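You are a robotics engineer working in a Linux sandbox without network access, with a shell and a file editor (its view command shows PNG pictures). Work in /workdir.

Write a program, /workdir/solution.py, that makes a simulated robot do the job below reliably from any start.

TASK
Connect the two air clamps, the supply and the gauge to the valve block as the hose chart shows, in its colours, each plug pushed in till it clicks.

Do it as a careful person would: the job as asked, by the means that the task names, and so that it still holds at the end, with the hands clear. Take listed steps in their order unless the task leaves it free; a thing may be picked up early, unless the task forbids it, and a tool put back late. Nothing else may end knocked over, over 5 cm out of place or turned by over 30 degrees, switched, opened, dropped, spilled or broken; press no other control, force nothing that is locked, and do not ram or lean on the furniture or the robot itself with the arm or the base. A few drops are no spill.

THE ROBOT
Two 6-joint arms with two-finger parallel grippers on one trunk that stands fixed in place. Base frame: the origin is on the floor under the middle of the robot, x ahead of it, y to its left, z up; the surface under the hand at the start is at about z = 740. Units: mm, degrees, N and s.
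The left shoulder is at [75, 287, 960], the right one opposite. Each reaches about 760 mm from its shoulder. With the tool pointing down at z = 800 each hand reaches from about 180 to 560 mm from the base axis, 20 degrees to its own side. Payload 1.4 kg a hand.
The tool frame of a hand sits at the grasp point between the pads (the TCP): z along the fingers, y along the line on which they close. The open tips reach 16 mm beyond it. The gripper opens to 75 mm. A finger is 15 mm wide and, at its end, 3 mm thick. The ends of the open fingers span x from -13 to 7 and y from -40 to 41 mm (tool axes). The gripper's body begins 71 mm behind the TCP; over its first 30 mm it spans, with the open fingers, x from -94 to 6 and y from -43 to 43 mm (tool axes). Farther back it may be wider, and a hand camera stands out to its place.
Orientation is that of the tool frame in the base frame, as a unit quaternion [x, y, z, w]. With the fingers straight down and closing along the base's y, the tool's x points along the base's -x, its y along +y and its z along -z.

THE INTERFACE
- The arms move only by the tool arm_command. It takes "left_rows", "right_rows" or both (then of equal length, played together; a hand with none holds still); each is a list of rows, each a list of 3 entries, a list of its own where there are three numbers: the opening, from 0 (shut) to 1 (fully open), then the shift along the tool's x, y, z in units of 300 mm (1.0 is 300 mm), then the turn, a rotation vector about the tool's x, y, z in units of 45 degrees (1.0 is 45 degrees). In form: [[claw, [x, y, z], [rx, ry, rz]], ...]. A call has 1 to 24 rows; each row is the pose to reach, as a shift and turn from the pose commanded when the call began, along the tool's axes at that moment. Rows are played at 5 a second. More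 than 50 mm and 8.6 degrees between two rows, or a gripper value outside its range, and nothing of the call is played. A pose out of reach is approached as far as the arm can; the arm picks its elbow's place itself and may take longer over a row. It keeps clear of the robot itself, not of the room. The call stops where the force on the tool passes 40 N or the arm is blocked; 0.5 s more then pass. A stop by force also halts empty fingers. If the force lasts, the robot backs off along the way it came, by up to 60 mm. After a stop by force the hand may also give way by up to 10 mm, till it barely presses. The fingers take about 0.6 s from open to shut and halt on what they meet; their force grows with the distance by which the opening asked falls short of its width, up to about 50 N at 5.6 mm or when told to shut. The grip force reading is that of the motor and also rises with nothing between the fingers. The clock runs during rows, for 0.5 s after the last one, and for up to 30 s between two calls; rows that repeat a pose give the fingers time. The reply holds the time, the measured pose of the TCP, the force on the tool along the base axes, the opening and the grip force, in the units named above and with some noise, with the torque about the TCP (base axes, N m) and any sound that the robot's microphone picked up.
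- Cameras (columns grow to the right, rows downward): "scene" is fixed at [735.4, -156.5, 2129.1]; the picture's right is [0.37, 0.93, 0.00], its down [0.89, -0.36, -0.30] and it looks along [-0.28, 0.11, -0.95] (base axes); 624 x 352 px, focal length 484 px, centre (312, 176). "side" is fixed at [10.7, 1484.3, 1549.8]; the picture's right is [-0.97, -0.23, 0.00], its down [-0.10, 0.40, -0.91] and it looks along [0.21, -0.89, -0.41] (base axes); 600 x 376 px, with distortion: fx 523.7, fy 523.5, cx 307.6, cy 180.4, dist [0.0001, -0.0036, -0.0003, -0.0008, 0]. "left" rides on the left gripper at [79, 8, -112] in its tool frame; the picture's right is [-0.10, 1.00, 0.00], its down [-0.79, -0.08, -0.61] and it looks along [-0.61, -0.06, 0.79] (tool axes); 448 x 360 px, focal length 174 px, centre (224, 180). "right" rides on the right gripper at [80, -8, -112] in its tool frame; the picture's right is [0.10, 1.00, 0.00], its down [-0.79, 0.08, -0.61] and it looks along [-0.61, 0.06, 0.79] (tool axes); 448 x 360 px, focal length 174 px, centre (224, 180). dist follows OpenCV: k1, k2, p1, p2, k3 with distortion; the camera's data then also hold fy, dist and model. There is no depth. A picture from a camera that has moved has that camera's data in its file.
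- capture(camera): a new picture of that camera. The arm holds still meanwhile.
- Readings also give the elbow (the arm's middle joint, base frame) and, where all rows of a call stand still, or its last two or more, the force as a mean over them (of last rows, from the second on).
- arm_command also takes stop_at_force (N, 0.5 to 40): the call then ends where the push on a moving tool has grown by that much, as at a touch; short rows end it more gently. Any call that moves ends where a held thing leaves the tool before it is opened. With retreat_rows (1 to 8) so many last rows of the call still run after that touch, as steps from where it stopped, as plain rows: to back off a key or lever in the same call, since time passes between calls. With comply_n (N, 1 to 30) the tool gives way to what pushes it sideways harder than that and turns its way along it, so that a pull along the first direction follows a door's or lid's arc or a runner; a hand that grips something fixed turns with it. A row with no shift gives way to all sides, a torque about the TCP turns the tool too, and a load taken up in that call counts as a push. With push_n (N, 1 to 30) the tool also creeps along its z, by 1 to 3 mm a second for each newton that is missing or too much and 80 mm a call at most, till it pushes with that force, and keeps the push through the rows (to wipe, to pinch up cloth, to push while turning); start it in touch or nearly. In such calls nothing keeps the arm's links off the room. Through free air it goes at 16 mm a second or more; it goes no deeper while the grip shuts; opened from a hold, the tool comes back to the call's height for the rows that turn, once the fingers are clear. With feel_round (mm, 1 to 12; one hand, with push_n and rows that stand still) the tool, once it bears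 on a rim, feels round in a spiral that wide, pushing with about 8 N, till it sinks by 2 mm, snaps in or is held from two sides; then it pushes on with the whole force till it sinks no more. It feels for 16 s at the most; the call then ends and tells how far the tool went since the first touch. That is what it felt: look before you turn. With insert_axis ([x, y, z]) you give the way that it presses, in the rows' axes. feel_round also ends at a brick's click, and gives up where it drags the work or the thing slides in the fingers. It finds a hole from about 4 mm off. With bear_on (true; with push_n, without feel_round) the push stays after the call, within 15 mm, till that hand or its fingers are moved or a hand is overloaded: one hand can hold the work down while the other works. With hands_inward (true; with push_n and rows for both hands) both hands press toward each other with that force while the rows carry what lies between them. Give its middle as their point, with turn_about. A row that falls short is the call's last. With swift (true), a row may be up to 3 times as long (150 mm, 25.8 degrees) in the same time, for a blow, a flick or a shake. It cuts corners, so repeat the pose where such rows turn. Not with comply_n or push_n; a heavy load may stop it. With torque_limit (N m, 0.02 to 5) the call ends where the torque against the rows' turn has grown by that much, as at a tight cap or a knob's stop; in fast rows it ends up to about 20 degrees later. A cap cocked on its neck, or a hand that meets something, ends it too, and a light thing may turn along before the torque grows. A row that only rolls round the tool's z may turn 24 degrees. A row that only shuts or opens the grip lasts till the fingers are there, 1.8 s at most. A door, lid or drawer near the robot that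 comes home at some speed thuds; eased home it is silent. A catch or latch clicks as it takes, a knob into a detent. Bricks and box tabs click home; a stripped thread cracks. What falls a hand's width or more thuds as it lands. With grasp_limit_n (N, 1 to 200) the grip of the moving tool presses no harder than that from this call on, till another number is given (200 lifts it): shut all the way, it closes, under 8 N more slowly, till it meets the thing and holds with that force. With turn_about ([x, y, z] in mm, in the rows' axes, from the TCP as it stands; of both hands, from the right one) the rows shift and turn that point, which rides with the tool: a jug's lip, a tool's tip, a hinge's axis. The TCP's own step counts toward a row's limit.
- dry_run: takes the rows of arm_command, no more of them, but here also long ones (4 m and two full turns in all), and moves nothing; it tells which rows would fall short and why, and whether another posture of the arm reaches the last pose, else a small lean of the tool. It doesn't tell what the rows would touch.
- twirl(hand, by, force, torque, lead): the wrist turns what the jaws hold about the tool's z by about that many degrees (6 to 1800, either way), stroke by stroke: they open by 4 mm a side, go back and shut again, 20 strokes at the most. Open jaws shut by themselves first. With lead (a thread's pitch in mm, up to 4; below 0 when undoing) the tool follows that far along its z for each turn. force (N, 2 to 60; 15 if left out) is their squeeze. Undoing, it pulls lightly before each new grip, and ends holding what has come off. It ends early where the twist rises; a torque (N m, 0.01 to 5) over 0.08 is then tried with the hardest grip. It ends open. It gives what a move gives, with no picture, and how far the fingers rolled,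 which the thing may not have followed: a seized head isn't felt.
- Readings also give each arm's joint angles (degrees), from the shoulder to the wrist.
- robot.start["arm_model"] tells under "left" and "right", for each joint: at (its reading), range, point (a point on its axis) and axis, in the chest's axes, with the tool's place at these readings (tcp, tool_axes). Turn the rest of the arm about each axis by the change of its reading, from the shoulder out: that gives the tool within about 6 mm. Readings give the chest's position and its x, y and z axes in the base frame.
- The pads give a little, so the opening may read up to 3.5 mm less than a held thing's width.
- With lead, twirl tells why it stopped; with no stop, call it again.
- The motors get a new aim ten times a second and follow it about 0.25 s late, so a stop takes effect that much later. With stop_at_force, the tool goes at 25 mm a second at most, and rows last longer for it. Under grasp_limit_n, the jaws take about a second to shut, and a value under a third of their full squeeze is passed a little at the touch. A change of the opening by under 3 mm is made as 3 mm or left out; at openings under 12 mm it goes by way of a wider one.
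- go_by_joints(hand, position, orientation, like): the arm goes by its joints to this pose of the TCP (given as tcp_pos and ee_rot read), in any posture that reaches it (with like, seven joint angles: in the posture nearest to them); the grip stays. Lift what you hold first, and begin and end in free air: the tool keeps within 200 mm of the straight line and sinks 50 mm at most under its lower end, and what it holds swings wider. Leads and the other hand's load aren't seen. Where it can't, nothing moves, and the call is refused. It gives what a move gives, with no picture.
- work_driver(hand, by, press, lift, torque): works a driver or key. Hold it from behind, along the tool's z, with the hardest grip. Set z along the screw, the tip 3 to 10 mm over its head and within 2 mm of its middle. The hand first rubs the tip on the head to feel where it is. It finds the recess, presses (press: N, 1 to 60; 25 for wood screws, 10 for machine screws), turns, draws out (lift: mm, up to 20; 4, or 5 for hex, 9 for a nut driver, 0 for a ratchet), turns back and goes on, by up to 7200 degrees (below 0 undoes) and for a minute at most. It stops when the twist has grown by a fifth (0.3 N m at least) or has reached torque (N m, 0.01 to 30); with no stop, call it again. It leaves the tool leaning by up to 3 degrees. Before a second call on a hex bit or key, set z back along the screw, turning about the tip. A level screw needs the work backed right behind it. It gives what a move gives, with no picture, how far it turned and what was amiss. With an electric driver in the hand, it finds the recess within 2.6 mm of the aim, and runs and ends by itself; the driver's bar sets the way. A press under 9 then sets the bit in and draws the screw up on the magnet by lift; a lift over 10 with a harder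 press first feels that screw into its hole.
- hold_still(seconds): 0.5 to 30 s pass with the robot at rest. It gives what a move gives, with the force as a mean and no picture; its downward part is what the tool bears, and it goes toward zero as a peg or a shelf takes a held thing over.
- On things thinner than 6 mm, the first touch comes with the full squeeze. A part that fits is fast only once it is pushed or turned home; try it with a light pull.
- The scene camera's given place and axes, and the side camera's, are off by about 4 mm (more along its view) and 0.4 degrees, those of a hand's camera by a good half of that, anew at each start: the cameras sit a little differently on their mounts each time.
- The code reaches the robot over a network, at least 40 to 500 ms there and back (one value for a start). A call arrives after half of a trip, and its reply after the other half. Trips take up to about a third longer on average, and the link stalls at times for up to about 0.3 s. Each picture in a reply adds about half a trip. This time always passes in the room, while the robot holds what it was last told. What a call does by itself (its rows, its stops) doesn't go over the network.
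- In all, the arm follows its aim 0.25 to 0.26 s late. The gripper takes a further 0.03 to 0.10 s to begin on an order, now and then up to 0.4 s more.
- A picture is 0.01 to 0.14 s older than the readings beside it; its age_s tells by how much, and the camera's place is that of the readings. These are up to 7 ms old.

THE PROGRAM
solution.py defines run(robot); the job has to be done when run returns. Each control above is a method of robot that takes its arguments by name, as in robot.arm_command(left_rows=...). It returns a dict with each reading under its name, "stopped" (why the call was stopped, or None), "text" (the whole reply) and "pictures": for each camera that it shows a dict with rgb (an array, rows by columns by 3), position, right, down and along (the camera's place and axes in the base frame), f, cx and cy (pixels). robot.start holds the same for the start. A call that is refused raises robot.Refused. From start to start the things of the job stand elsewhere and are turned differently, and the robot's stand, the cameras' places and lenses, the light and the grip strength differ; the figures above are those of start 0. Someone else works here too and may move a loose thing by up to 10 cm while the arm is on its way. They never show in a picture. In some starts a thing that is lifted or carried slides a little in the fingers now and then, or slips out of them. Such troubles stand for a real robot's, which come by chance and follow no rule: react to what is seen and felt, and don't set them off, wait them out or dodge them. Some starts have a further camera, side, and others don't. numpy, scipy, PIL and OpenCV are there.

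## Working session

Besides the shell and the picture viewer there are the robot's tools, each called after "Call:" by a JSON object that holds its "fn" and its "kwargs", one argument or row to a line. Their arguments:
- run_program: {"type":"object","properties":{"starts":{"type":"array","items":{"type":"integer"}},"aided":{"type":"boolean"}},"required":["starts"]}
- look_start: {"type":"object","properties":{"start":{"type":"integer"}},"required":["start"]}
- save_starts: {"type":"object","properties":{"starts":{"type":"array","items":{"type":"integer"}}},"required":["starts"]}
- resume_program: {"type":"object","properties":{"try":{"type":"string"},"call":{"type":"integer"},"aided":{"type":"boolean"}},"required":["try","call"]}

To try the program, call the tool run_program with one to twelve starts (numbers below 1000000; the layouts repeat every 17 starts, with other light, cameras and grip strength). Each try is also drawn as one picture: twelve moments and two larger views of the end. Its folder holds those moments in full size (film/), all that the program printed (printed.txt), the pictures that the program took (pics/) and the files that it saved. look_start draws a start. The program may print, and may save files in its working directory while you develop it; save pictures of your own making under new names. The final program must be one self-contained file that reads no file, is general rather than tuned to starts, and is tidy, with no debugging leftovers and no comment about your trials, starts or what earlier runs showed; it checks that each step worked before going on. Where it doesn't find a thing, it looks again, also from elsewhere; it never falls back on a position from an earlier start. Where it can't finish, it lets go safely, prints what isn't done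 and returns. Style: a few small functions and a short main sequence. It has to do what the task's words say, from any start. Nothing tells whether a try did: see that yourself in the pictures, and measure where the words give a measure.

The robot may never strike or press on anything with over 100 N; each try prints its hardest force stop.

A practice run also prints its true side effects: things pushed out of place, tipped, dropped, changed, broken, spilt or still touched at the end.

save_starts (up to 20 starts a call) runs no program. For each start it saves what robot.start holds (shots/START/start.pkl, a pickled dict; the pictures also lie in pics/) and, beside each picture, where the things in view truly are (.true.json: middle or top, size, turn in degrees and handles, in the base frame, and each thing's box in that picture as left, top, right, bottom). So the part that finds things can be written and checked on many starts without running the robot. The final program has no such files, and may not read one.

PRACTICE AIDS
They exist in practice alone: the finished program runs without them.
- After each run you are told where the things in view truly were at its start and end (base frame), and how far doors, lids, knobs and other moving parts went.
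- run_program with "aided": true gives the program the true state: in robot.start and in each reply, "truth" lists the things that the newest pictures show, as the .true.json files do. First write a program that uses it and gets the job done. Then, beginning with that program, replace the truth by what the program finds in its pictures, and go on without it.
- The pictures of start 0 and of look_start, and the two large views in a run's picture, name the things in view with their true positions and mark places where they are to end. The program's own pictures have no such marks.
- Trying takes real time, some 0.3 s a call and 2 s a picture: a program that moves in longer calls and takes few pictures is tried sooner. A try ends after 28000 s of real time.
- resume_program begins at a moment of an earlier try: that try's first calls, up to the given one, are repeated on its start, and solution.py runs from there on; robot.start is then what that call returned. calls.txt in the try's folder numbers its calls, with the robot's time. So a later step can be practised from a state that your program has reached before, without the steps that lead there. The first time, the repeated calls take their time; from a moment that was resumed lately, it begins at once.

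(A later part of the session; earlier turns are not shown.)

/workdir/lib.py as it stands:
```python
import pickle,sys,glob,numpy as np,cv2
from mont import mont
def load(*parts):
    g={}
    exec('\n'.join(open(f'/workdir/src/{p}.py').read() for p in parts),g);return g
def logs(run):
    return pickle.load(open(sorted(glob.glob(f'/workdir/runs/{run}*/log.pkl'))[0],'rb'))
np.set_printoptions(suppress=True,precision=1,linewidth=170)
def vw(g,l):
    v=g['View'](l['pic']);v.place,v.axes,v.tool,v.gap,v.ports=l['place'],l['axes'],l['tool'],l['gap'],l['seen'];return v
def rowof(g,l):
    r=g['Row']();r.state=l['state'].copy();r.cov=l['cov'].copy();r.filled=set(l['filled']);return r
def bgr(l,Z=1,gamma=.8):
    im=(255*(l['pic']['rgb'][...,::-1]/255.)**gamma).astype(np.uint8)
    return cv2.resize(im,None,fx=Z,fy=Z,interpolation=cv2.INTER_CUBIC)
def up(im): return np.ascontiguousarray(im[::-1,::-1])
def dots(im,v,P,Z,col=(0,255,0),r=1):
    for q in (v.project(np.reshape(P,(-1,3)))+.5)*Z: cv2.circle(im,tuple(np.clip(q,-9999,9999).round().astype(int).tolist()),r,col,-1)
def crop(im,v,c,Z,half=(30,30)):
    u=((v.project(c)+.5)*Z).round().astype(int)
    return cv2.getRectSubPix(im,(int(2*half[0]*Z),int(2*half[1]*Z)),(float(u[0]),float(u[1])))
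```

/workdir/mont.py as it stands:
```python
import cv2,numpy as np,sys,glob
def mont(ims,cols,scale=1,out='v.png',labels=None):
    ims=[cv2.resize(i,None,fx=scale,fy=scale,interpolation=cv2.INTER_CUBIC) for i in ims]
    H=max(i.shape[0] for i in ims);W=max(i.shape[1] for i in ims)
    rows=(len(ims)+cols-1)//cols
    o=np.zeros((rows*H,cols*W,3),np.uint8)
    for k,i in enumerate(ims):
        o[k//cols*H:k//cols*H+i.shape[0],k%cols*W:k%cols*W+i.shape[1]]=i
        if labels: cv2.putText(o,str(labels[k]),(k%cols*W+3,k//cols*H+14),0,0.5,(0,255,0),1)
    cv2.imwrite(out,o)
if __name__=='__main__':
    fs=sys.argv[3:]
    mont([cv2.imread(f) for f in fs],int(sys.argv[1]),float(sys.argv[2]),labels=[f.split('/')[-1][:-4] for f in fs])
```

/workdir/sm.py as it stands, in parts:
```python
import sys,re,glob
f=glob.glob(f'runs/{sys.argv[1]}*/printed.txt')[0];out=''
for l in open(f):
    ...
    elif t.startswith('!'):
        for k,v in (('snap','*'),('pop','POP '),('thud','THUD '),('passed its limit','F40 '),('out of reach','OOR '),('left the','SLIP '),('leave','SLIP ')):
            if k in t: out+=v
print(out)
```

View /workdir/v.png

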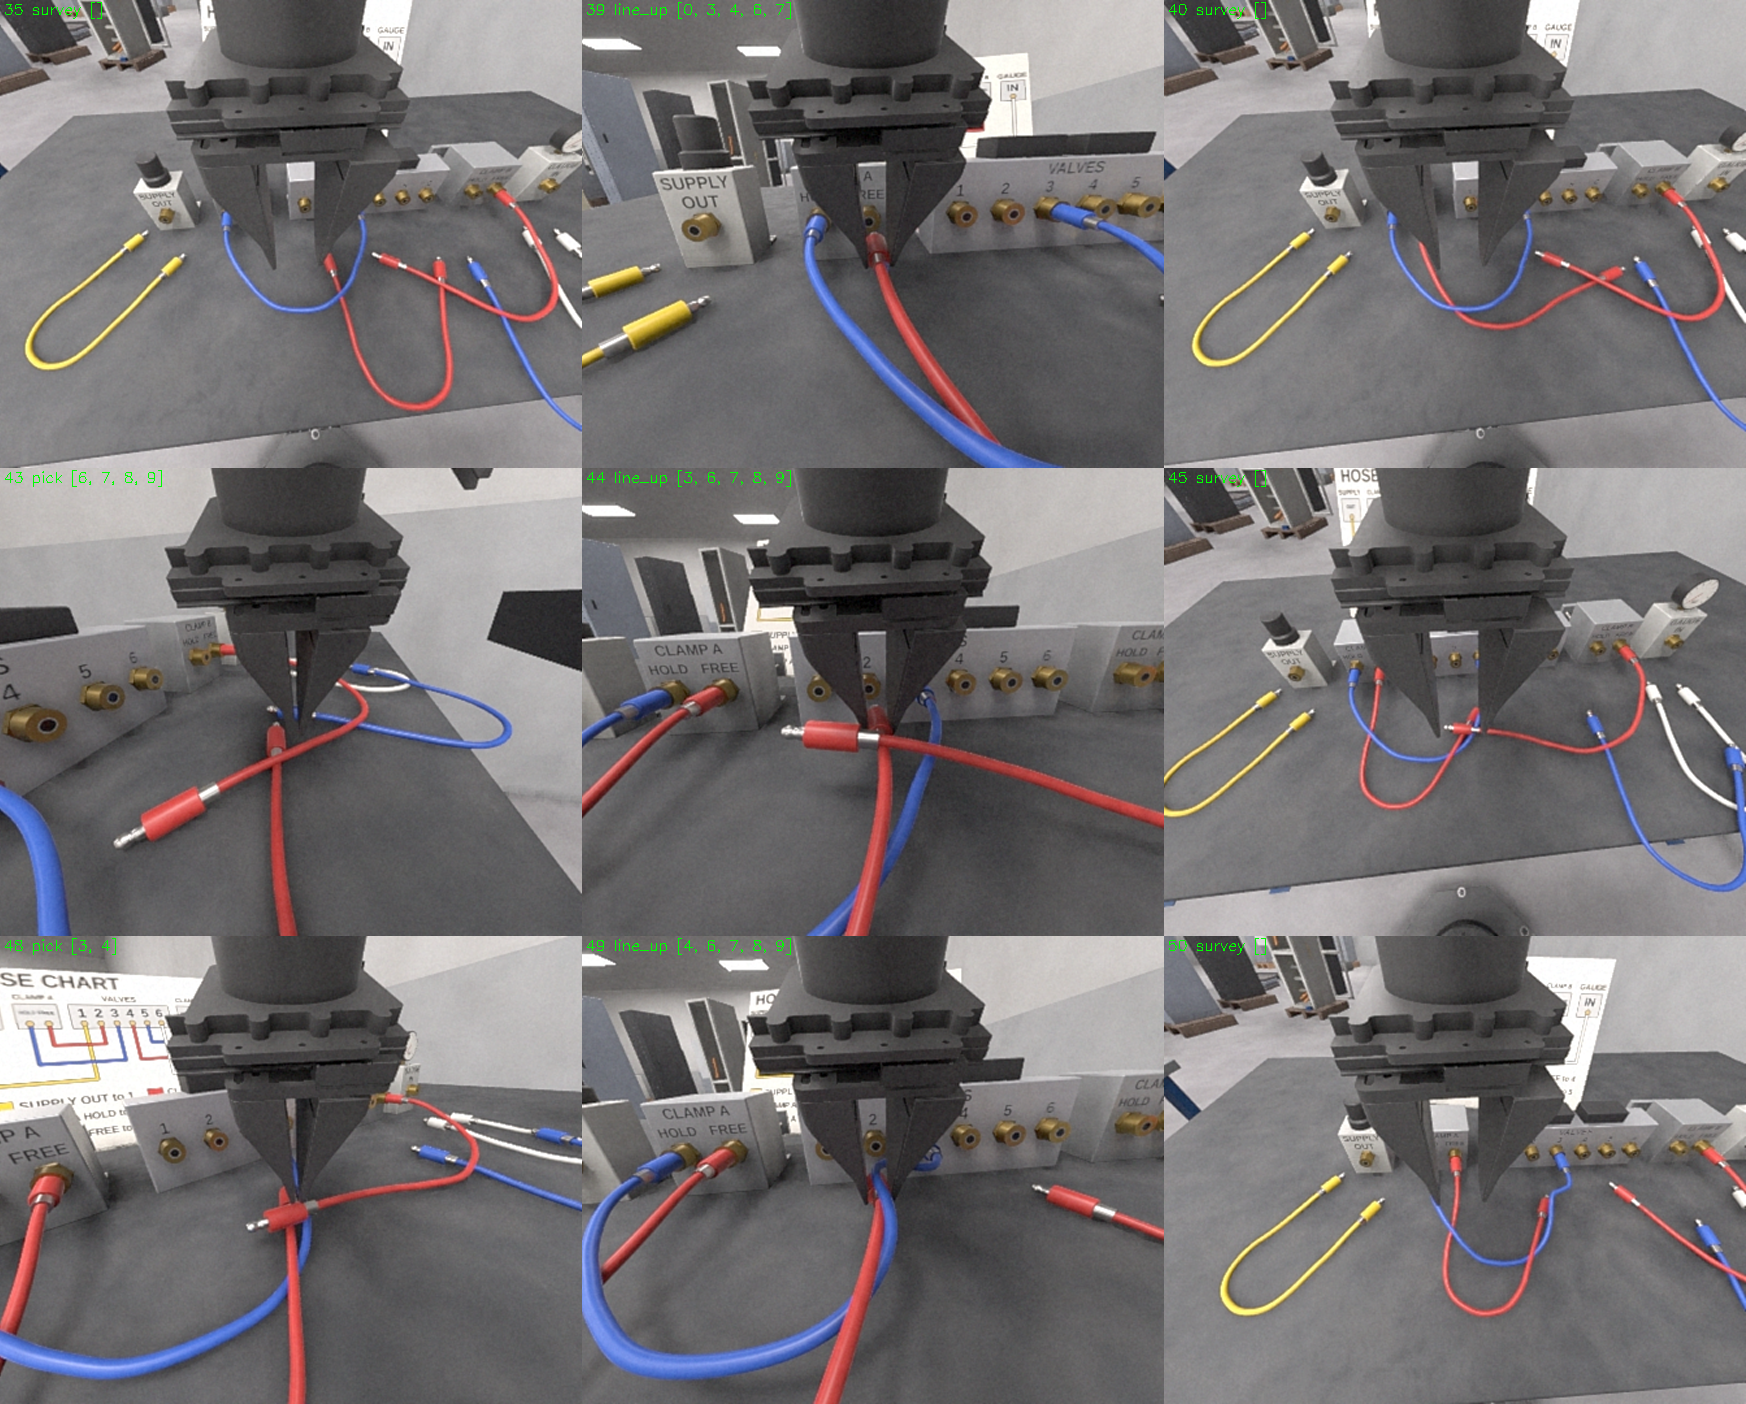

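Call:
{"fn": "run_program", "kwargs": {
  "starts": [0,3,6,10,13,16]
}}

```text
start 0: the program ran to its end; ended at 874 s after 531 calls; force stops 1, the hardest at 40 N; side effects: none; picture: runs/053_start0/film.png
truly, at the start (base frame, mm): yellow clamp hose middle [273.0, 256.0, 746.0]; yellow hose plug middle [349.0, 355.0, 747.0], turned -57.0 degrees; yellow hose plug middle [382.0, 288.0, 748.0], turned -49.0 degrees; blue clamp hose middle [298.0, 161.0, 746.0]; blue hose plug middle [411.0, 202.0, 747.0], turned -94.0 degrees; blue hose plug middle [410.0, 111.0, 747.0], turned -92.0 degrees; red clamp hose middle [260.0, 15.0, 744.0]; red hose plug middle [369.0, 70.0, 747.0], turned -86.0 degrees; red hose plug middle [376.0, -23.0, 747.0], turned -86.0 degrees; red clamp hose middle [337.0, -84.0, 744.0]; red hose plug middle [452.0, -49.0, 747.0], turned -97.0 degrees; red hose plug middle [447.0, -144.0, 747.0], turned -97.0 degrees; blue clamp hose middle [269.0, -164.0, 746.0]; blue hose plug middle [339.0, -40.0, 755.0], turned -50.0 degrees; blue hose plug middle [399.0, -206.0, 747.0], turned -83.0 degrees; white clamp hose middle [314.0, -301.0, 744.0]
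truly, at the end (base frame, mm): yellow clamp hose middle [376.0, 175.0, 769.0]; yellow hose plug middle [474.0, 295.0, 785.0], turned -89.0 degrees; yellow hose plug middle [474.0, 60.0, 785.0], turned -91.0 degrees; blue clamp hose middle [374.0, 81.0, 768.0]; blue hose plug middle [473.0, 191.0, 784.0], turned -89.0 degrees; blue hose plug middle [474.0, -27.0, 785.0], turned -92.0 degrees; red clamp hose middle [364.0, 81.0, 766.0]; red hose plug middle [474.0, 148.0, 784.0], turned -89.0 degrees; red hose plug middle [474.0, 16.0, 785.0], turned -91.0 degrees; red clamp hose middle [373.0, -182.0, 769.0]; red hose plug middle [474.0, -72.0, 785.0], turned -89.0 degrees; red hose plug middle [474.0, -292.0, 785.0], turned -91.0 degrees; blue clamp hose middle [364.0, -183.0, 767.0]; blue hose plug middle [474.0, -116.0, 785.0], turned -90.0 degrees; blue hose plug middle [474.0, -248.0, 785.0], turned -90.0 degrees; white clamp hose middle [374.0, -278.0, 774.0]
274] [  3.7  40.0  40.0]
[466] SURVEY right pic 86 [0, 1, 2, 3, 4, 5, 6, 7, 9, 10] t763
        white [-104 -257] y-1 d1 s0.94 -> 8 e0.00 c0.00
        white [ -91 -318] y12 d1 s0.94 -> 11 e0.00 c1.94
[470] CONNECT white [-104 -257] y-1 d1 s0.94 -> 8 tilt 30
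[472]    wob 19 [ 0.8  2.8 -0.3] F [ 0.6 -0.8  0.5]
[473]    again white [-104 -256] y-1 d1 s0.94 pic 89
[474]    wob 4 [-5.7 -1.2  0.7] F [-2.1  1.1  1.7]
[475]    wob 9 [ 0.4 -1.8 -1.4] F [ 0.7 -0.4 -0.5]
[476]    wob 11 [-3.9 -1.0  1.7] F [-2.1  0.3  3.6]
[477]    wob 9 [-6.2 -1.7  3.4] F [-5.8 -0.8 10.2]
[477]    aside [ 0  0  0] lean [ 2.7  0.6 -1.7]
[479]   pick (0, 30.0) True [-119.5 -255.1  759.6] [ 0.2  0.8 -0.6] w13.3 t782
[480]   carry [ -77.0 -113.0  792.3] 834 err [-4.7  4.5  5.3] w 13.3
[481]    wob 19 [-0.9  0.2 -2.1] F [ 1.0  0.8  0.3]
[483]   held [ 18.9   0.9 -10.2] [ 0.0 -2.0  0.7] w 13.3 ports [8] pic 90
[486]    touch [ 4.5  0.2 -0.9] [ 0.5 -1.1 -1.8] prev [-0.6 -0.7 -2.1] [-1.4 -0.8  0.4]
[487]    push 13 [ 10.7   2.4   0.8] [ 0.6 -1.0  0.2]
[488]    ! ['heard: snap', 'row 11 (right hand): the arm was blocked']
[488]    push 35 [ 20.6   0.6   6.3] [ 0.8 -2.6 -0.5]
[488]  insert 8 True
      links white ['P8', -290, 49] [  6.5  40.0  40.0]
[496] SURVEY right pic 91 [0, 1, 2, 3, 4, 5, 6, 7, 8, 9, 10] t813
        white [ 27  50] y0 d-6 s0.27 -> None e2.69 
        white [ -95 -290] y-44 d2 s0.94 -> 11 e0.00 c0.00
[498] CONNECT white [ -95 -290] y-44 d2 s0.94 -> 11 tilt 30
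[500]    wob 19 [ 0.7  2.6 -0.7] F [ 0.3  0.9 -0.1]
[501]    again white [ -95 -289] y-44 d1 s0.94 pic 94
[502]    wob 4 [ 0.4  0.1  7.2] F [-0.9  1.7  1.6]
[503]    wob 9 [-1.1 -0.5  1.4] F [-0.9  1.0  0.5]
[504]    wob 11 [ 0.3  0.8  1.4] F [ 0.7  0.8  0.1]
[506]   pick (0, 30.0) True [-104.5 -279.0  759.9] [ -0.0   0.3 -44.1] w13.3 t830
[507]   carry [ -77.0 -349.0  792.3] 792 err [ 0.3 -1.3  4.5] w 13.3
[508]    wob 19 [ 0.3  0.7  1.0] F [-0.3  1.0 -0.2]
[510]   held [ 15.5   1.3 -10.4] [ 0.0  0.4 -0.9] w 13.3 ports [11] pic 95
[513]    touch [ 3.6  0.2 -0.4] [ 0.1 -1.1  1.6] prev [-1.8 -0.4 -1.6] [ 1.3  1.5  0.7]
[514]    push 13 [ 8.5 -1.5  0.5] [-0.3 -0.9  0.3]
[515]    ! ['heard: snap', 'row 12 (right hand): the arm was blocked']
[515]    push 35 [ 17.9   0.9   3.6] [-0.5 -2.5  0.7]
[515]  insert 11 True
[523] SURVEY right pic 96 [0, 1, 2, 3, 4, 5, 6, 7, 8, 9, 10, 11] t860
[530] SURVEY left pic 99 [0, 1, 2, 3, 4, 5, 6, 7, 8, 9, 10, 11] t870
FILLED [0, 1, 2, 3, 4, 5, 6, 7, 8, 9, 10, 11] cpu 54 wall 18:53:24

start 3: the program ran to its end; ended at 1186 s after 738 calls; force stops 0; side effects: none; picture: runs/053_start3/film.png
truly, at the start (base frame, mm): yellow clamp hose middle [270.0, 419.0, 744.0]; yellow hose plug middle [388.0, 452.0, 747.0], turned -97.0 degrees; yellow hose plug middle [376.0, 357.0, 747.0], turned -97.0 degrees; blue clamp hose middle [324.0, 279.0, 744.0]; blue hose plug middle [445.0, 298.0, 747.0], turned -104.0 degrees; blue hose plug middle [422.0, 205.0, 747.0], turned -104.0 degrees; red clamp hose middle [293.0, 104.0, 746.0]; red hose plug middle [396.0, 152.0, 747.0], turned -89.0 degrees; red hose plug middle [412.0, 95.0, 747.0], turned -74.0 degrees; red clamp hose middle [300.0, 84.0, 744.0]; red hose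 plug middle [427.0, 114.0, 747.0], turned -98.0 degrees; red hose plug middle [393.0, 7.0, 747.0], turned -103.0 degrees; blue clamp hose middle [243.0, -197.0, 745.0]; blue hose plug middle [315.0, -92.0, 747.0], turned -55.0 degrees; blue hose plug middle [362.0, -183.0, 748.0], turned -60.0 degrees; white clamp hose middle [248.0, -202.0, 746.0]
truly, at the end (base frame, mm): yellow clamp hose middle [375.0, 277.0, 773.0]; yellow hose plug middle [474.0, 395.0, 785.0], turned -90.0 degrees; yellow hose plug middle [474.0, 160.0, 785.0], turned -90.0 degrees; blue clamp hose middle [373.0, 181.0, 768.0]; blue hose plug middle [474.0, 292.0, 785.0], turned -89.0 degrees; blue hose plug middle [474.0, 72.0, 785.0], turned -91.0 degrees; red clamp hose middle [364.0, 182.0, 766.0]; red hose plug middle [474.0, 248.0, 785.0], turned -90.0 degrees; red hose plug middle [474.0, 116.0, 785.0], turned -89.0 degrees; red clamp hose middle [371.0, -84.0, 776.0]; red hose plug middle [474.0, 27.0, 785.0], turned -88.0 degrees; red hose plug middle [474.0, -191.0, 785.0], turned -92.0 degrees; blue clamp hose middle [364.0, -82.0, 766.0]; blue hose plug middle [474.0, -16.0, 785.0], turned -89.0 degrees; blue hose plug middle [474.0, -148.0, 784.0], turned -90.0 degrees; white clamp hose middle [376.0, -176.0, 766.0]
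lt 30
[671]    wob 19 [ 1.2  1.5  0.7] F [ 1.4  1.5 -0.7]
[672]    again white [-122 -285] y-35 d2 s0.94 pic 129
[673]    wob 4 [ 0.4  0.7  5.0] F [-1.5  0.0  2.2]
[674]    wob 9 [ 1.1  0.9 -1.7] F [-0.8 -0.2 -1.5]
[675]    wob 11 [-3.8  0.6  0.2] F [-1.1 -0.2  1.0]
[677]   pick (0, 30.0) True [-136.8 -276.4  758.5] [ -0.2   0.4 -34.7] w13.4 t1073
[678]   carry [ -77.0 -349.0  792.3] 792 err [-9.1  4.6 -1.4] w 13.4
[679]    wob 19 [-2.6  1.3 -3.0] F [-0.5  0.4 -1.6]
[681]   held [19.0  1.3 -9.3] [-0.0  0.6  0.1] w 13.4 ports [8, 11] pic 130
[684]    touch [ 3.8  0.0 -1.6] [ 0.7 -1.1 -0.0] prev [ 0.8  0.8  0.2] [ 0.8 -0.6  0.6]
[685]    push 13 [ 10.1   2.6   0.7] [ 0.3 -0.6  0.4]
[686]    ! ['heard: snap', 'row 11 (right hand): the arm was blocked']
[686]    push 35 [ 17.6   1.1   4.3] [-0.6 -1.9  0.0]
[686]  insert 11 True
[694] SURVEY right pic 131 [0, 1, 2, 3, 4, 5, 6, 7, 9, 10, 11] t1103
        white [ -93 -163] y48 d1 s0.80 -> 8 e1.00 c1.00
[696] CONNECT white [ -93 -163] y48 d1 s0.80 -> 8 tilt 30
[698]    wob 19 [ 3.7 -1.4 -1.0] F [ 1.2 -0.7 -0.7]
[699]    again white [ -94 -162] y48 d2 s0.80 pic 134
[699]    out [  0  18   0]
[700]    wob 13 [ 0.4 -0.3 -0.8] F [ 2.0  2.0 -0.8]
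[701]    wob 9 [-1.8 -1.6  0.0] F [-0.9  0.0 -0.9]
[702]    wob 11 [-0.7 -2.1  3.6] F [-0.9  0.4  1.8]
[703]    wob 9 [-1.7 -0.1  3.6] F [-0.6  0.0  1.5]
[703]    aside [  0  18   0] lean [ 0.5  1.2 -3.6]
[705]   pick (0, 30.0) True [-106.3 -159.0  761.1] [-0.1  0.3 48.9] w13.4 t1125
[706]   carry [ -77.0 -113.0  792.3] 792 err [ 1.1  0.8  6.2] w 13.4
[707]    wob 19 [ 0.3 -2.3  1.5] F [ 0.1  0.2  0.0]
[709]   held [ 13.4   1.2 -10.5] [-0.0 -2.4  1.7] w 13.4 ports [8] pic 135
[712]    touch [ 3.7 -2.2 -3.0] [ 0.9 -1.0 -2.6] prev [ 2.6  1.9  1.7] [ 0.1  0.5 -1.0]
[713]    push 13 [ 3.7 -2.3 -2.6] [ 0.2  0.0 -0.1]
[714]    push -1 [-28.6  -4.3  -7.3] [-0.7  1.2  0.7]
[715]    wob 19 [-0.8  1.3  0.8] F [ 0.8  0.4  0.3]
[717]   held [ 13.5   1.5 -10.5] [-0.0 -2.3  1.4] w 13.4 ports [8] pic 136
[720]    touch [ 5.5  0.5 -0.0] [ 1.7 -2.1 -2.9] prev [ 1.4  2.3  0.7] [ 0.3  1.3  0.3]
[721]    push 13 [ 11.1   1.8   0.6] [ 0.7 -0.4 -0.6]
[722]    ! ['heard: snap', 'row 14 (right hand): the arm was blocked']
[722]    push 35 [21.6 -0.9  3.8] [ 0.9 -1.5 -1.2]
[722]  insert 8 True
[730] SURVEY right pic 137 [0, 1, 2, 3, 4, 5, 6, 7, 8, 9, 10, 11] t1173
[737] SURVEY left pic 140 [0, 1, 2, 3, 4, 5, 6, 7, 8, 9, 10, 11] t1183
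FILLED [0, 1, 2, 3, 4, 5, 6, 7, 8, 9, 10, 11] cpu 84 wall 19:00:25

start 6: the program ran to its end; ended at 1410 s after 1021 calls; force stops 0; side effects: none; picture: runs/053_start6/film.png
truly, at the start (base frame, mm): yellow clamp hose middle [396.0, 488.0, 744.0]; yellow hose plug middle [510.0, 534.0, 747.0], turned -91.0 degrees; yellow hose plug middle [508.0, 438.0, 747.0], turned -91.0 degrees; blue clamp hose middle [375.0, 332.0, 744.0]; blue hose plug middle [491.0, 372.0, 747.0], turned -94.0 degrees; blue hose plug middle [484.0, 276.0, 747.0], turned -94.0 degrees; red clamp hose middle [360.0, 79.0, 744.0]; red hose plug middle [456.0, 153.0, 747.0], turned -78.0 degrees; red hose plug middle [485.0, 43.0, 747.0], turned -86.0 degrees; red clamp hose middle [352.0, 64.0, 746.0]; red hose plug middle [471.0, 63.0, 747.0], turned -113.0 degrees; red hose plug middle [449.0, -1.0, 747.0], turned -100.0 degrees; blue clamp hose middle [366.0, -103.0, 746.0]; blue hose plug middle [474.0, -47.0, 747.0], turned -83.0 degrees; blue hose plug middle [480.0, -120.0, 748.0], turned -75.0 degrees; white clamp hose middle [356.0, -178.0, 746.0]
truly, at the end (base frame, mm): yellow clamp hose middle [425.0, 327.0, 772.0]; yellow hose plug middle [524.0, 445.0, 785.0], turned -89.0 degrees; yellow hose plug middle [524.0, 210.0, 785.0], turned -91.0 degrees; blue clamp hose middle [424.0, 234.0, 766.0]; blue hose plug middle [524.0, 341.0, 785.0], turned -89.0 degrees; blue hose plug middle [524.0, 122.0, 784.0], turned -90.0 degrees; red clamp hose middle [415.0, 233.0, 763.0]; red hose plug middle [524.0, 298.0, 784.0], turned -90.0 degrees; red hose plug middle [524.0, 166.0, 784.0], turned -90.0 degrees; red clamp hose middle [424.0,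 -33.0, 765.0]; red hose plug middle [524.0, 77.0, 785.0], turned -88.0 degrees; red hose plug middle [524.0, -141.0, 785.0], turned -92.0 degrees; blue clamp hose middle [415.0, -25.0, 763.0]; blue hose plug middle [524.0, 34.0, 785.0], turned -90.0 degrees; blue hose plug middle [524.0, -97.0, 785.0], turned -92.0 degrees; white clamp hose middle [349.0, -87.0, 753.0]
t 30
[975]    wob 19 [-11.7  -1.1  -4.4] F [ 1.4  0.8  0.1]
[976]    again white [ -59 -290] y-60 d0 s0.91 pic 211
[977]    wob 4 [  2.8   4.3  15.9] F [-0.5  0.9  1.9]
[978]    wob 9 [-1.4 -0.5  2.0] F [ 0.0  0.9 -0.2]
[979]    wob 11 [ 0.9  0.9  4.8] F [ 0.9  0.0  0.8]
[980]    wob 9 [ 0.3  0.4  3.4] F [ 0.8  0.2  0.4]
[980]    aside [ 0  0  0] lean [-0.6 -0.5 -4.8]
[982]   pick (0, 30.0) True [ -68.2 -279.4  756.2] [ -0.3  -0.1 -60.4] w13.4 t1344
[983]   carry [ -77.0 -113.0  792.3] 834 err [ 1.9 -8.9 13.7] w 13.4
[984]    wob 19 [ 2.4 -4.7  3.3] F [-0.3 -1.2 -1.1]
[986]   held [19.1  0.2 -9.4] [ 0.0 -4.4  0.1] w 13.4 ports [8] pic 212
[987]    wob 19 [ 2.0 -0.3 -3.0] F [-0.4 -1.9 -0.6]
[989]   held [19.0  0.3 -9.5] [ 0.0 -5.5  0.4] w 13.4 ports [8, 11] pic 213
[992]    touch [ 4.9 -1.0 -2.9] [ 1.6  2.7 -1.8] prev [-2.4 -0.7 -2.1] [-0.7 -0.5  0.2]
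[993]    push 13 [ 6.4  2.2  0.7] [ 0.5  4.6 -0.4]
[994]    ! ['row 13 (right hand): the arm was blocked']
[994]    push 35 [10.6 -4.1  3.5] [ 0.0  4.5 -1.6]
[996]    wob 19 [ 2.0 -2.1 -5.8] F [ 1.9  1.1 -1.0]
[998]    push -10 [-16.5  -2.8 -13.1] [-0.0  5.4  1.0]
[998]  insert 8 False
[1005]    ! ['right hand out of reach, approached as far as the arm can: row 5 (row 5: joint 4 at its end (1 is at the shoulder); short by 21.0 ']
[1006] SURVEY right pic 214 [0, 1, 2, 3, 4, 5, 6, 7, 9, 10] t1391
        white [ -34 -199] y-3 d-1 s0.90 -> 8 e1.57 c1.57
        white [-168 -304] y-51 d4 s0.99 -> 11 e0.00 c2.18
[1010] CONNECT white [ -34 -199] y-3 d-1 s0.90 -> 8 tilt 30
[1012]    wob 19 [-11.9  -6.5 -10.1] F [ 0.1  0.5 -0.5]
[1013]    again None pic 217
[1013]   pick (0, 30.0) False [ -71.9 -204.8  801.3] [-1.7  1.9 -4.2] w2.2 t1400
      links white [-301, -187, 71] [  7.2  40.0  40.0]
Traceback (most recent call last):
  File "solution.py", line 1123, in run
    try: main(_Counting(robot))
         ~~~~^^^^^^^^^^^^^^^^^^
  File "solution.py", line 1039, in run
    work(*arms)
    ~~~~^^^^^^^
  File "solution.py", line 1027, in work
    busy = serve(arm, set(np.nonzero(mine)[0].tolist()), missed, shifts)
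  File "solution.py", line 1010, in serve
    scene = survey(arm, again, missed)
  File "solution.py", line 1083, in g
    r=f(*a,**k);after(r,*a,**k);return r
                ~~~~~^^^^^^^^^^
  File "solution.py", line 1088, in _sv
    if arm.reply['clock']>LIMIT[0]: raise TimeoutError
                                    ^^^^^^^^^^^^^^^^^^
TimeoutError
FILLED [0, 1, 2, 3, 4, 5, 6, 7, 9, 10] cpu 137 wall 19:03:50

start 10: the program ran to its end; ended at 764 s after 479 calls; force stops 1, the hardest at 40 N; side effects: none; picture: runs/053_start10/film.png
truly, at the start (base frame, mm): yellow clamp hose middle [264.0, 327.0, 746.0]; yellow hose plug middle [375.0, 291.0, 748.0], turned -131.0 degrees; yellow hose plug middle [340.0, 236.0, 747.0], turned -118.0 degrees; blue clamp hose middle [327.0, 309.0, 744.0]; blue hose plug middle [446.0, 309.0, 747.0], turned -116.0 degrees; blue hose plug middle [410.0, 209.0, 747.0], turned -121.0 degrees; red clamp hose middle [336.0, -37.0, 746.0]; red hose plug middle [449.0, 12.0, 747.0], turned -89.0 degrees; red hose plug middle [449.0, -84.0, 747.0], turned -90.0 degrees; red clamp hose middle [328.0, -72.0, 744.0]; red hose plug middle [439.0, -22.0, 747.0], turned -88.0 degrees; red hose plug middle [443.0, -117.0, 747.0], turned -89.0 degrees; blue clamp hose middle [325.0, -223.0, 744.0]; blue hose plug middle [430.0, -159.0, 747.0], turned -82.0 degrees; blue hose plug middle [444.0, -254.0, 747.0], turned -82.0 degrees; white clamp hose middle [250.0, -330.0, 744.0]
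truly, at the end (base frame, mm): yellow clamp hose middle [376.0, 228.0, 768.0]; yellow hose plug middle [474.0, 344.0, 785.0], turned -89.0 degrees; yellow hose plug middle [474.0, 110.0, 785.0], turned -91.0 degrees; blue clamp hose middle [372.0, 132.0, 769.0]; blue hose plug middle [474.0, 241.0, 785.0], turned -88.0 degrees; blue hose plug middle [474.0, 23.0, 785.0], turned -92.0 degrees; red clamp hose middle [363.0, 134.0, 772.0]; red hose plug middle [474.0, 198.0, 785.0], turned -90.0 degrees; red hose plug middle [474.0, 67.0, 785.0], turned -92.0 degrees; red clamp hose middle [373.0, -133.0, 769.0]; red hose plug middle [474.0, -23.0, 785.0], turned -89.0 degrees; red hose plug middle [474.0, -242.0, 785.0], turned -91.0 degrees; blue clamp hose middle [364.0, -132.0, 767.0]; blue hose plug middle [474.0, -66.0, 785.0], turned -90.0 degrees; blue hose plug middle [474.0, -198.0, 785.0], turned -90.0 degrees; white clamp hose middle [375.0, -228.0, 775.0]
1.6 -0.4]
[407]  insert 9 True
      links white [-401, -239, 260] [  3.2  40.0  40.0]
[415] SURVEY right pic 73 [0, 1, 2, 3, 4, 5, 6, 7, 9, 10] t657
        white [-118 -240] y11 d1 s0.89 -> 8 e0.00 c0.00
        white [-136 -401] y-15 d2 s0.96 -> 11 e0.00 c1.65
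[419] CONNECT white [-118 -240] y11 d1 s0.89 -> 8 tilt 30
[421]    wob 19 [ 0.1 -0.5  1.0] F [-0.2  1.1 -1.1]
[422]    again white [-118 -239] y11 d2 s0.89 pic 76
[422]    out [  0 -12   0]
[423]    wob 4 [-2.4 -1.5  3.7] F [-0.7 -0.6  2.2]
[424]    wob 9 [-1.7 -0.8 -0.6] F [-0.8  0.0 -0.1]
[425]    ! ['row 11 (right hand): the force on the tool passed its limit at 40 N (the readings are from after the stop)']
[425]    wob 11 [-3.0 -0.0  0.8] F [-1.5 -0.2  3.2]
[427]   pick (0, 30.0) True [-132.4 -252.2  759.1] [-0.2  0.9 11.2] w13.4 t674
[428]   carry [ -77.0 -113.0  792.3] 834 err [-2.9 -3.4  4.3] w 13.4
[429]    wob 19 [-3.1 -1.3 -2.7] F [ 0.2 -0.2 -1.3]
[431]   held [18.1  0.8 -9.4] [ 0.0 -2.3  0.4] w 13.4 ports [8] pic 77
[434]    touch [ 5.1  0.7 -1.1] [ 0.5 -1.2 -2.1] prev [-0.1  0.2 -0.1] [-1.3 -0.6 -0.8]
[435]    push 13 [ 11.0   2.2   1.0] [ 0.4 -1.0 -0.5]
[436]    ! ['heard: snap', 'row 13 (right hand): the arm was blocked']
[436]    push 35 [ 20.4   0.2   5.7] [ 0.5 -2.1 -1.3]
[436]  insert 8 True
[444] SURVEY right pic 78 [0, 1, 2, 3, 4, 5, 6, 7, 8, 9, 10] t704
        white [-130 -313] y-60 d2 s0.97 -> 11 e0.00 c0.00
[446] CONNECT white [-130 -313] y-60 d2 s0.97 -> 11 tilt 30
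[448]    wob 19 [ 3.8  0.0  1.9] F [-0.2 -0.3  0.3]
[449]    again white [-131 -314] y-60 d2 s0.97 pic 81
[450]    wob 4 [-0.6 -0.2  5.6] F [-0.1  0.6  2.0]
[451]    wob 9 [-1.6 -0.6 -0.5] F [ 1.0  1.4 -1.8]
[452]    wob 11 [-2.2 -0.4  0.7] F [-0.1 -0.1  1.9]
[454]   pick (0, 30.0) True [-138.6 -302.8  758.8] [ -0.3   0.4 -59.6] w13.6 t722
[455]   carry [ -77.0 -349.0  792.3] 792 err [-4.2  5.8 -2.2] w 13.6
[456]    wob 19 [-0.6  0.8 -0.3] F [-0.9  0.2  0.0]
[458]   held [17.7  0.8 -9.3] [ 0.0 -0.8 -1.1] w 13.6 ports [11] pic 82
[461]    touch [ 5.5 -0.2 -0.8] [ 0.3 -0.9  1.1] prev [ 2.3 -0.1  0.8] [-2.1 -0.3 -1.4]
[462]    push 13 [11.9 -0.7  0.8] [-0.4 -1.0  0.2]
[463]    ! ['heard: snap', 'row 11 (right hand): the arm was blocked']
[463]    push 35 [ 20.1   1.1   4.6] [-0.3 -2.2  0.6]
[463]  insert 11 True
[471] SURVEY right pic 83 [0, 1, 2, 3, 4, 5, 6, 7, 8, 9, 10, 11] t751
[478] SURVEY left pic 86 [0, 1, 2, 3, 4, 5, 6, 7, 8, 9, 10, 11] t761
FILLED [0, 1, 2, 3, 4, 5, 6, 7, 8, 9, 10, 11] cpu 47 wall 18:50:29

start 13: the program ran to its end; ended at 1016 s after 509 calls; force stops 0; side effects: none; picture: runs/053_start13/film.png
truly, at the start (base frame, mm): yellow clamp hose middle [255.0, 171.0, 743.0]; yellow hose plug middle [357.0, 236.0, 748.0], turned -81.0 degrees; yellow hose plug middle [376.0, 144.0, 747.0], turned -80.0 degrees; blue clamp hose middle [371.0, 228.0, 744.0]; blue hose plug middle [490.0, 261.0, 747.0], turned -98.0 degrees; blue hose plug middle [477.0, 166.0, 747.0], turned -98.0 degrees; red clamp hose middle [321.0, 11.0, 744.0]; red hose plug middle [419.0, 85.0, 747.0], turned -76.0 degrees; red hose plug middle [442.0, -8.0, 747.0], turned -76.0 degrees; red clamp hose middle [349.0, -36.0, 749.0]; red hose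 plug middle [453.0, -42.0, 749.0], turned 103.0 degrees; red hose plug middle [446.0, -83.0, 748.0], turned 49.0 degrees; blue clamp hose middle [391.0, -226.0, 744.0]; blue hose plug middle [511.0, -222.0, 747.0], turned -111.0 degrees; blue hose plug middle [488.0, -293.0, 747.0], turned -101.0 degrees; white clamp hose middle [347.0, -401.0, 744.0]
truly, at the end (base frame, mm): yellow clamp hose middle [426.0, 178.0, 767.0]; yellow hose plug middle [524.0, 295.0, 785.0], turned -89.0 degrees; yellow hose plug middle [524.0, 60.0, 785.0], turned -91.0 degrees; blue clamp hose middle [422.0, 82.0, 770.0]; blue hose plug middle [524.0, 191.0, 785.0], turned -88.0 degrees; blue hose plug middle [524.0, -28.0, 785.0], turned -91.0 degrees; red clamp hose middle [414.0, 82.0, 768.0]; red hose plug middle [524.0, 148.0, 784.0], turned -90.0 degrees; red hose plug middle [524.0, 16.0, 785.0], turned -90.0 degrees; red clamp hose middle [425.0, -175.0, 773.0]; red hose plug middle [524.0, -72.0, 785.0], turned -90.0 degrees; red hose plug middle [524.0, -292.0, 785.0], turned 89.0 degrees; blue clamp hose middle [414.0, -186.0, 769.0]; blue hose plug middle [524.0, -116.0, 785.0], turned -90.0 degrees; blue hose plug middle [524.0, -248.0, 785.0], turned -90.0 degrees; white clamp hose middle [424.0, -277.0, 782.0]
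1]    wob 11 [-0.2  1.4  3.3] F [-0.6 -0.3  0.9]
[442]    wob 9 [ 3.7  1.0  6.0] F [ 0.6  0.1 -0.1]
[442]    aside [ 0  0  0] lean [ 0.2 -0.9 -3.3]
[444]   pick (0, 30.0) True [ -77.5 -336.7  761.0] [ -0.0  -0.2 -18.7] w13.3 t874
[445]   carry [ -77.0 -113.0  792.3] 834 err [ 2.6 -7.4  5.5] w 13.3
[446]    wob 19 [-0.7 -1.4 -0.7] F [ 0.4 -0.2 -0.8]
[448]   held [  9.5  -0.1 -11.8] [ 0.0  0.8  0.6] w 13.3 ports [8] pic 81
[451]    touch [ 4.2 -0.1 -0.7] [ 0.3 -2.3 -1.2] prev [-0.1 -1.2 -0.5] [ 1.2  0.5  0.8]
[452]    push 13 [ 9.9  1.4  0.8] [ 0.7 -0.6 -0.1]
[453]    ! ['row 12 (right hand): the arm was blocked']
[453]    push 35 [16.8 -0.4  4.2] [ 0.9 -1.8 -0.8]
[455]    wob 19 [ 0.5 -3.1  0.5] F [ 0.0  0.1 -0.8]
[457]    ! ['heard: snap', 'row 11 (right hand): the arm was blocked']
[457]    push 35 [ 8.0 -0.1 -2.0] [ 0.7 -1.1 -0.4]
[457]  insert 8 True
[465] SURVEY right pic 82 [0, 1, 2, 3, 4, 5, 6, 7, 8, 9, 10] t920
        white [-124 -310] y-57 d0 s0.98 -> 11 e0.00 c0.00
[467] CONNECT white [-124 -310] y-57 d0 s0.98 -> 11 tilt 30
[469]    wob 19 [ 2.4 -1.7  0.8] F [-0.4 -0.1 -1.0]
[470]    again white [-124 -311] y-57 d1 s0.98 pic 85
[471]    wob 4 [ 2.8 -0.8  9.0] F [-0.2  1.3  2.2]
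[472]    wob 9 [-1.3  0.1  0.6] F [-0.5  0.3 -1.0]
[473]    wob 11 [ 0.7  2.7  3.7] F [-0.6  0.5  0.7]
[474]    wob 9 [ 4.2  2.7  4.4] F [-0.9  1.5  0.7]
[474]    aside [ 0  0  0] lean [-0.5 -1.6 -3.7]
[476]   pick (0, 30.0) True [-130.8 -297.7  759.2] [  0.3  -0.4 -56.9] w13.3 t945
[477]   carry [ -77.0 -349.0  792.3] 792 err [ 4.3  4.0  3.5] w 13.3
[478]    wob 19 [-0.9  3.0  1.8] F [-0.4  0.3 -1.2]
[480]   held [ 14.7   0.7 -11.2] [ 0.0 -0.3 -0.6] w 13.3 ports [11] pic 86
[483]    touch [ 2.2  0.7 -5.1] [ 0.1 -1.0  1.4] prev [ 1.3  0.6 -0.3] [ 1.2 -1.5  0.9]
[484]    push 13 [ 3.0  0.3 -1.4] [-0.3  0.3  0.2]
[485]    push -1 [-27.7   2.6 -10.4] [ 0.2  1.2 -0.6]
[486]    wob 19 [ 1.3 -0.8 -0.3] F [-0.2 -0.1 -0.2]
[488]   held [ 15.3   0.7 -10.9] [ 0.0 -1.2 -0.5] w 13.3 ports [11] pic 87
[491]    touch [ 4.8  0.5  0.1] [-0.4 -2.1  1.7] prev [ 0.7 -1.8 -0.0] [-1.0  1.1 -1.2]
[492]    push 13 [10.9 -0.1  1.5] [-0.2 -0.9  0.5]
[493]    ! ['heard: snap', 'row 12 (right hand): the arm was blocked']
[493]    push 35 [ 20.8   1.1   7.7] [-0.9 -3.7  0.7]
[493]  insert 11 True
[501] SURVEY right pic 88 [0, 1, 2, 3, 4, 5, 6, 7, 8, 9, 10, 11] t999
[508] SURVEY left pic 91 [0, 1, 2, 3, 4, 5, 6, 7, 8, 9, 10, 11] t1012
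FILLED [0, 1, 2, 3, 4, 5, 6, 7, 8, 9, 10, 11] cpu 50 wall 18:55:41

start 16: the program ran to its end; ended at 1345 s after 787 calls; force stops 2, the hardest at 40 N; side effects: none; picture: runs/053_start16/film.png
truly, at the start (base frame, mm): yellow clamp hose middle [381.0, 295.0, 744.0]; yellow hose plug middle [489.0, 354.0, 747.0], turned -84.0 degrees; yellow hose plug middle [498.0, 258.0, 747.0], turned -84.0 degrees; blue clamp hose middle [280.0, 58.0, 744.0]; blue hose plug middle [394.0, 117.0, 747.0], turned -84.0 degrees; blue hose plug middle [393.0, 9.0, 748.0], turned -90.0 degrees; red clamp hose middle [390.0, 47.0, 744.0]; red hose plug middle [497.0, 108.0, 747.0], turned -82.0 degrees; red hose plug middle [508.0, 13.0, 747.0], turned -83.0 degrees; red clamp hose middle [322.0, -73.0, 746.0]; red hose plug middle [446.0, -70.0, 747.0], turned -110.0 degrees; red hose plug middle [410.0, -156.0, 748.0], turned -111.0 degrees; blue clamp hose middle [324.0, -172.0, 744.0]; blue hose plug middle [430.0, -115.0, 747.0], turned -87.0 degrees; blue hose plug middle [444.0, -215.0, 747.0], turned -88.0 degrees; white clamp hose middle [265.0, -316.0, 743.0]
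truly, at the end (base frame, mm): yellow clamp hose middle [424.0, 178.0, 774.0]; yellow hose plug middle [524.0, 295.0, 785.0], turned -89.0 degrees; yellow hose plug middle [524.0, 61.0, 785.0], turned -92.0 degrees; blue clamp hose middle [422.0, 83.0, 770.0]; blue hose plug middle [524.0, 192.0, 785.0], turned -89.0 degrees; blue hose plug middle [524.0, -27.0, 785.0], turned -92.0 degrees; red clamp hose middle [415.0, 82.0, 764.0]; red hose plug middle [524.0, 148.0, 785.0], turned -90.0 degrees; red hose plug middle [524.0, 16.0, 785.0], turned -91.0 degrees; red clamp hose middle [423.0, -184.0, 769.0]; red hose plug middle [524.0, -72.0, 785.0], turned -90.0 degrees; red hose plug middle [524.0, -292.0, 785.0], turned -91.0 degrees; blue clamp hose middle [415.0, -183.0, 763.0]; blue hose plug middle [523.0, -116.0, 784.0], turned -91.0 degrees; blue hose plug middle [524.0, -248.0, 785.0], turned -90.0 degrees; white clamp hose middle [424.0, -278.0, 774.0]
]
[717]    wob 9 [-5.4  0.2 -0.3] F [-0.2 -0.1 -0.1]
[718]    wob 9 [-3.3  0.1  0.4] F [-1.2 -0.7  1.3]
[719]    wob 11 [-4.1 -0.9  1.6] F [-3.2  0.9  0.3]
[719]    aside [ 0  0  0] lean [ 5.4 -0.2  0.1]
[721]   pick (0, 30.0) True [-75.3 306.0 758.9] [-0.2  0.3  5.5] w13.4 t1220
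[722]   carry [-77.0 113.0 792.3] 834 err [-22.1 -10.6   7.8] w 13.4
[723]    wob 19 [-3.6  0.4 -3.5] F [-1.5  1.7 -0.5]
[725]   held [ 13.9  -0.3 -11.7] [ 0.0 -1.9 -0.3] w 13.4 ports [3] pic 140
[728]    touch [ 5.9 -0.7  0.2] [-1.9 -1.9  2.4] prev [-0.5  0.6 -0.3] [-1.8  1.1 -1.3]
[729]    push 13 [12.3 -0.6  1.1] [-0.1 -0.0 -0.2]
[730]    ! ['heard: snap', 'row 11 (left hand): the arm was blocked']
[730]    push 35 [21.3 -0.7  6.0] [-1.0 -2.1  0.4]
[730]  insert 3 True
[738] SURVEY left pic 141 [1, 2, 3, 4, 5, 6, 7, 8, 9, 10, 11] t1251
        yellow [-116  282] y45 d2 s0.61 -> 0 e0.00 c0.00
[740] CONNECT yellow [-116  282] y45 d2 s0.61 -> 0 tilt 30
[741]    ! ['row 9 (left hand): the arm was blocked']
[742]    wob 19 [ 1.8 -0.2  4.2] F [-0.6  0.5  0.3]
[743]    again yellow [-115  279] y45 d4 s0.61 pic 144
[744]    wob 4 [ 2.9 -5.0  9.0] F [-0.6 -1.0  1.7]
[745]    wob 9 [-0.1 -0.1 -2.0] F [-0.5 -0.6 -1.2]
[746]    wob 11 [ 1.9 -2.0  2.2] F [-0.1 -0.4  0.6]
[748]   pick (0, 30.0) True [-121.7  267.3  759.7] [-0.2 -0.5 45.2] w13.4 t1269
[749]   carry [-77.0 349.0 792.3] 792 err [ 5.5  3.8  7.1] w 13.4
[750]    wob 19 [-1.2 -1.3 -2.8] F [-0.5  0.0 -1.0]
[752]   held [ 13.3  -0.5 -12.3] [-0.0  0.1  0.7] w 13.4 ports [0] pic 145
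[756]    touch [-0.9  2.1 -8.0] [-0.3 -1.6  0.3] prev [ 3.4 -0.6  2.2] [ 2.4 -0.5  2.3]
[757]    push 13 [-1.0  1.5 -2.4] [ 0.1  0.5  0.1]
[758]    push -1 [-31.9   2.8  -3.4] [ 0.1  0.9 -0.1]
[759]    wob 19 [ 0.9  0.2  2.9] F [-2.2  0.3 -0.9]
[761]   held [ 12.6  -0.1 -12.1] [ 0.0  0.4  0.3] w 13.4 ports [0] pic 146
[765]    touch [ 1.0 -0.0  1.4] [ 0.1 -1.9 -0.1] prev [-3.9 -1.2 -2.7] [ 1.0 -0.7  1.2]
[766]    push 13 [ 6.5 -1.1  3.4] [ 0.0 -0.5 -0.2]
[767]    ! ['row 12 (left hand): the arm was blocked']
[767]    push 35 [13.1 -3.3  8.5] [ 0.5 -2.1 -0.2]
[769]    wob 19 [ 3.1  0.9 -6.4] F [ 1.1  0.0 -0.9]
[771]    ! ['heard: snap', 'row 12 (left hand): the arm was blocked']
[771]    push 35 [21.0 -3.3 -4.3] [-0.6 -3.2 -0.1]
[771]  insert 0 True
[779] SURVEY left pic 147 [0, 1, 2, 3, 4, 5, 6, 7, 8, 9, 10, 11] t1331
[786] SURVEY right pic 150 [0, 1, 2, 3, 4, 5, 6, 7, 8, 9, 10, 11] t1342
FILLED [0, 1, 2, 3, 4, 5, 6, 7, 8, 9, 10, 11] cpu 101 wall 19:05:27
```

```bash
cd /workdir && sort -k3 -n load.log | tail -1; sort -k2 -n load.log | tail -1; python3 - <<'E'
s=open('sm.py').read()
s=s.replace("f=glob.glob(f'runs/{sys.argv[1]}*/printed.txt')[0];out=''","d=glob.glob(f'runs/{sys.argv[1]}' if 'start' in sys.argv[1] else f'runs/{sys.argv[1]}*')[0];f=(glob.glob(d+'/dbg.txt')+[d+'/printed.txt'])[0];out=''")
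s=s.replace("('out of reach','OOR '),","('out of reach','o'),")
s=s.replace("print(out)","""out=re.sub(r' d-?\\d s',' s',out).replace(' tilt 30','').replace('a(0,0) ','').replace('pick+ h t','t')
if len(sys.argv)>2: out=re.sub(r't\\([^)]*\\) 13N:[\\d.]+ \\*35N:[\\d.]+ OK','OK',out)
print(out)""")
open('sm.py','w').write(s)
s=open('lib.py').read()
s=s.replace("glob.glob(f'/workdir/runs/{run}*/log.pkl')","glob.glob(f'/workdir/runs/{run}/log.pkl' if 'start' in run else f'/workdir/runs/{run}*/log.pkl')")
open('lib.py','w').write(s)
E
python3 sm.py 053_start6 x
```

```text
18:48:42 0.34 1357
18:52:12 0.73 1248
o
[25] R p8 t34 S blue [-58 -220] y15 s0.89 to [-110 -310] -27 pick+ o
[50] R p12 t65 C red [-102 -109] y-10 s0.66 -> 10 LOST pickFAIL 
[65] R p16 t84 C red [-89 -98] y-11 s0.91 -> 10 t(-0.2,-1.1,-5.5) 13N:-0.1 -1N:-30.6 h OKo
[102] R p22 t149 
[109] L p25 t161 S red [-82 53] y13 s0.97 to [-80 95] 21 pick+ 
[134] L p29 t191 C blue [-54 177] y-4 s0.88 -> 5 OK
[165] L p34 t240 C blue [-80 205] y40 s0.91 -> 1 OK
[192] L p39 t288 C red [-73 83] y22 s0.95 -> 2 OK
[221] L p44 t335 C red [-79 -69] y-53 s0.89 -> 4 OK
[251] L p49 t392 C yellow [-30 340] y-3 s0.82 -> 3 t(2.7,-0.2,-1.4) 13N:9.4 35N:15.8 *35N:16.8 OK
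[284] L p54 t451 C yellow [-101 296] y45 s0.93 -> 0 OK
[315] L p59 t500 o
[322] R p62 t512 S red [-63 83] y22 d30 s0.36 to [-80 -31] 50 LOST pickFAIL o
[349] R p66 t531 
[365] R p69 t541 S red [-64 92] y26 d26 s0.32 to [-80 -28] 50 LOST pick-20FAIL o
[390] R p73 t561 S red [-41 86] y66 s0.41 to [-80 -28] 50 LOST pick-64FAIL o
[414] R p77 t582 S red [-60 75] y16 d34 s0.40 to [-80 -27] 50 LOST pick-64FAIL 
[440] R p81 t602 C red [-67 89] y30 d29 s0.36 -> 6 tilt 38 LOST pickFAIL o
[455] R p85 t622 S red [-65 80] y24 d33 s0.36 to [-80 -28] 50 LOST pick-64FAIL o
[481] R p89 t641 S red [-61 75] y14 d34 s0.38 to [-80 -45] 43 LOST pickFAIL 
[511] R p93 t662 o
[517] R p96 t670 S red [-64 81] y23 d32 s0.38 to [-80 -27] 50 LOST pick-42FAIL o
[544] R p100 t691 S red [-62 75] y17 d34 s0.42 to [-80 -45] 43 LOST pickFAIL 
[574] R p104 t712 S red [-65 93] y27 d27 s0.34 to [-80 -27] 50 LOST pick-20FAIL o
[599] R p108 t732 o
[605] R p111 t740 
[611] R p114 t749 o
[617] R p117 t757 C blue [-69 -151] y4 s0.87 -> 7 OK
[649] L p122 t814 C red [-57 30] y54 d10 s0.73 -> 6 LANE(0,-3) LOST pickFAIL 
[662] L p126 t833 C red [-53 44] y63 s0.46 -> 6 LOST pickFAIL 
[676] L p130 t852 C red [-63 19] y46 d18 s0.67 -> 6 LOST pickFAIL 
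[689] L p134 t871 C red [-61 34] y52 d16 s0.52 -> 6 LOST pickFAIL 
[702] L p138 t890 
[708] L p141 t899 C red [-62 18] y45 d18 s0.67 -> 6 LOST pickFAIL 
[721] L p145 t917 C red [-59 33] y55 d10 s0.77 -> 6 LOST pickFAIL 
[734] L p149 t936 C red [-58 7] y22 d27 s0.47 -> 6 LOST pickFAIL 
[747] L p153 t955 C red [-62 19] y51 d12 s0.74 -> 6 LOST pickFAIL 
[760] L p157 t974 C red [-60 32] y55 d10 s0.77 -> 6 LOST pickFAIL 
[773] L p161 t993 C red [-51 43] y62 s0.54 -> 6 LOST pickFAIL 
[787] L p165 t1012 C red [-63 19] y50 d13 s0.71 -> 6 LOST pickFAIL 
[800] L p169 t1031 C red [-59 32] y54 d11 s0.77 -> 6 LOST pickFAIL 
[813] L p173 t1050 C red [-54 6] y35 d19 s0.80 -> 6 LOST pickFAIL 
[826] L p177 t1069 C red [-62 19] y51 d12 s0.75 -> 6 LOST pickFAIL 
[839] L p181 t1088 C red [-59 32] y55 d10 s0.78 -> 6 LOST pickFAIL o
[853] R p185 t1110 C red [-47 72] y65 s0.40 -> 6 tilt 38 LOST pickFAIL o
[868] R p189 t1130 C red [-96 29] y63 d-10 s0.77 -> 6 a(-25,-12) pickFAIL 
[889] R p193 t1170 C red [-105 -9] y53 d12 s0.80 -> 6 pick+ h h t(7.0,-1.7,0.4) 13N:7.7 -1N:-24.0 h h h h t(8.2,2.4,0.5) OKo
[942] R p203 t1274 C blue [-100 -293] y-54 s0.96 -> 9 OKo
[969] R p208 t1323 C white [-61 -292] y-60 s0.91 -> 8 pick+ h h t(4.9,-1.0,-2.9) 13N:6.4 35N:10.6 -10N:-16.5 NOo
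[1006] R p214 t1391 C white [-34 -199] y-3 s0.90 -> 8 LOST pickFAIL 
Traceback (most recent call last):
TimeoutError
FILLED [0, 1, 2, 3, 4, 5, 6, 7, 9, 10] cpu 137 wall 19:03:50
```

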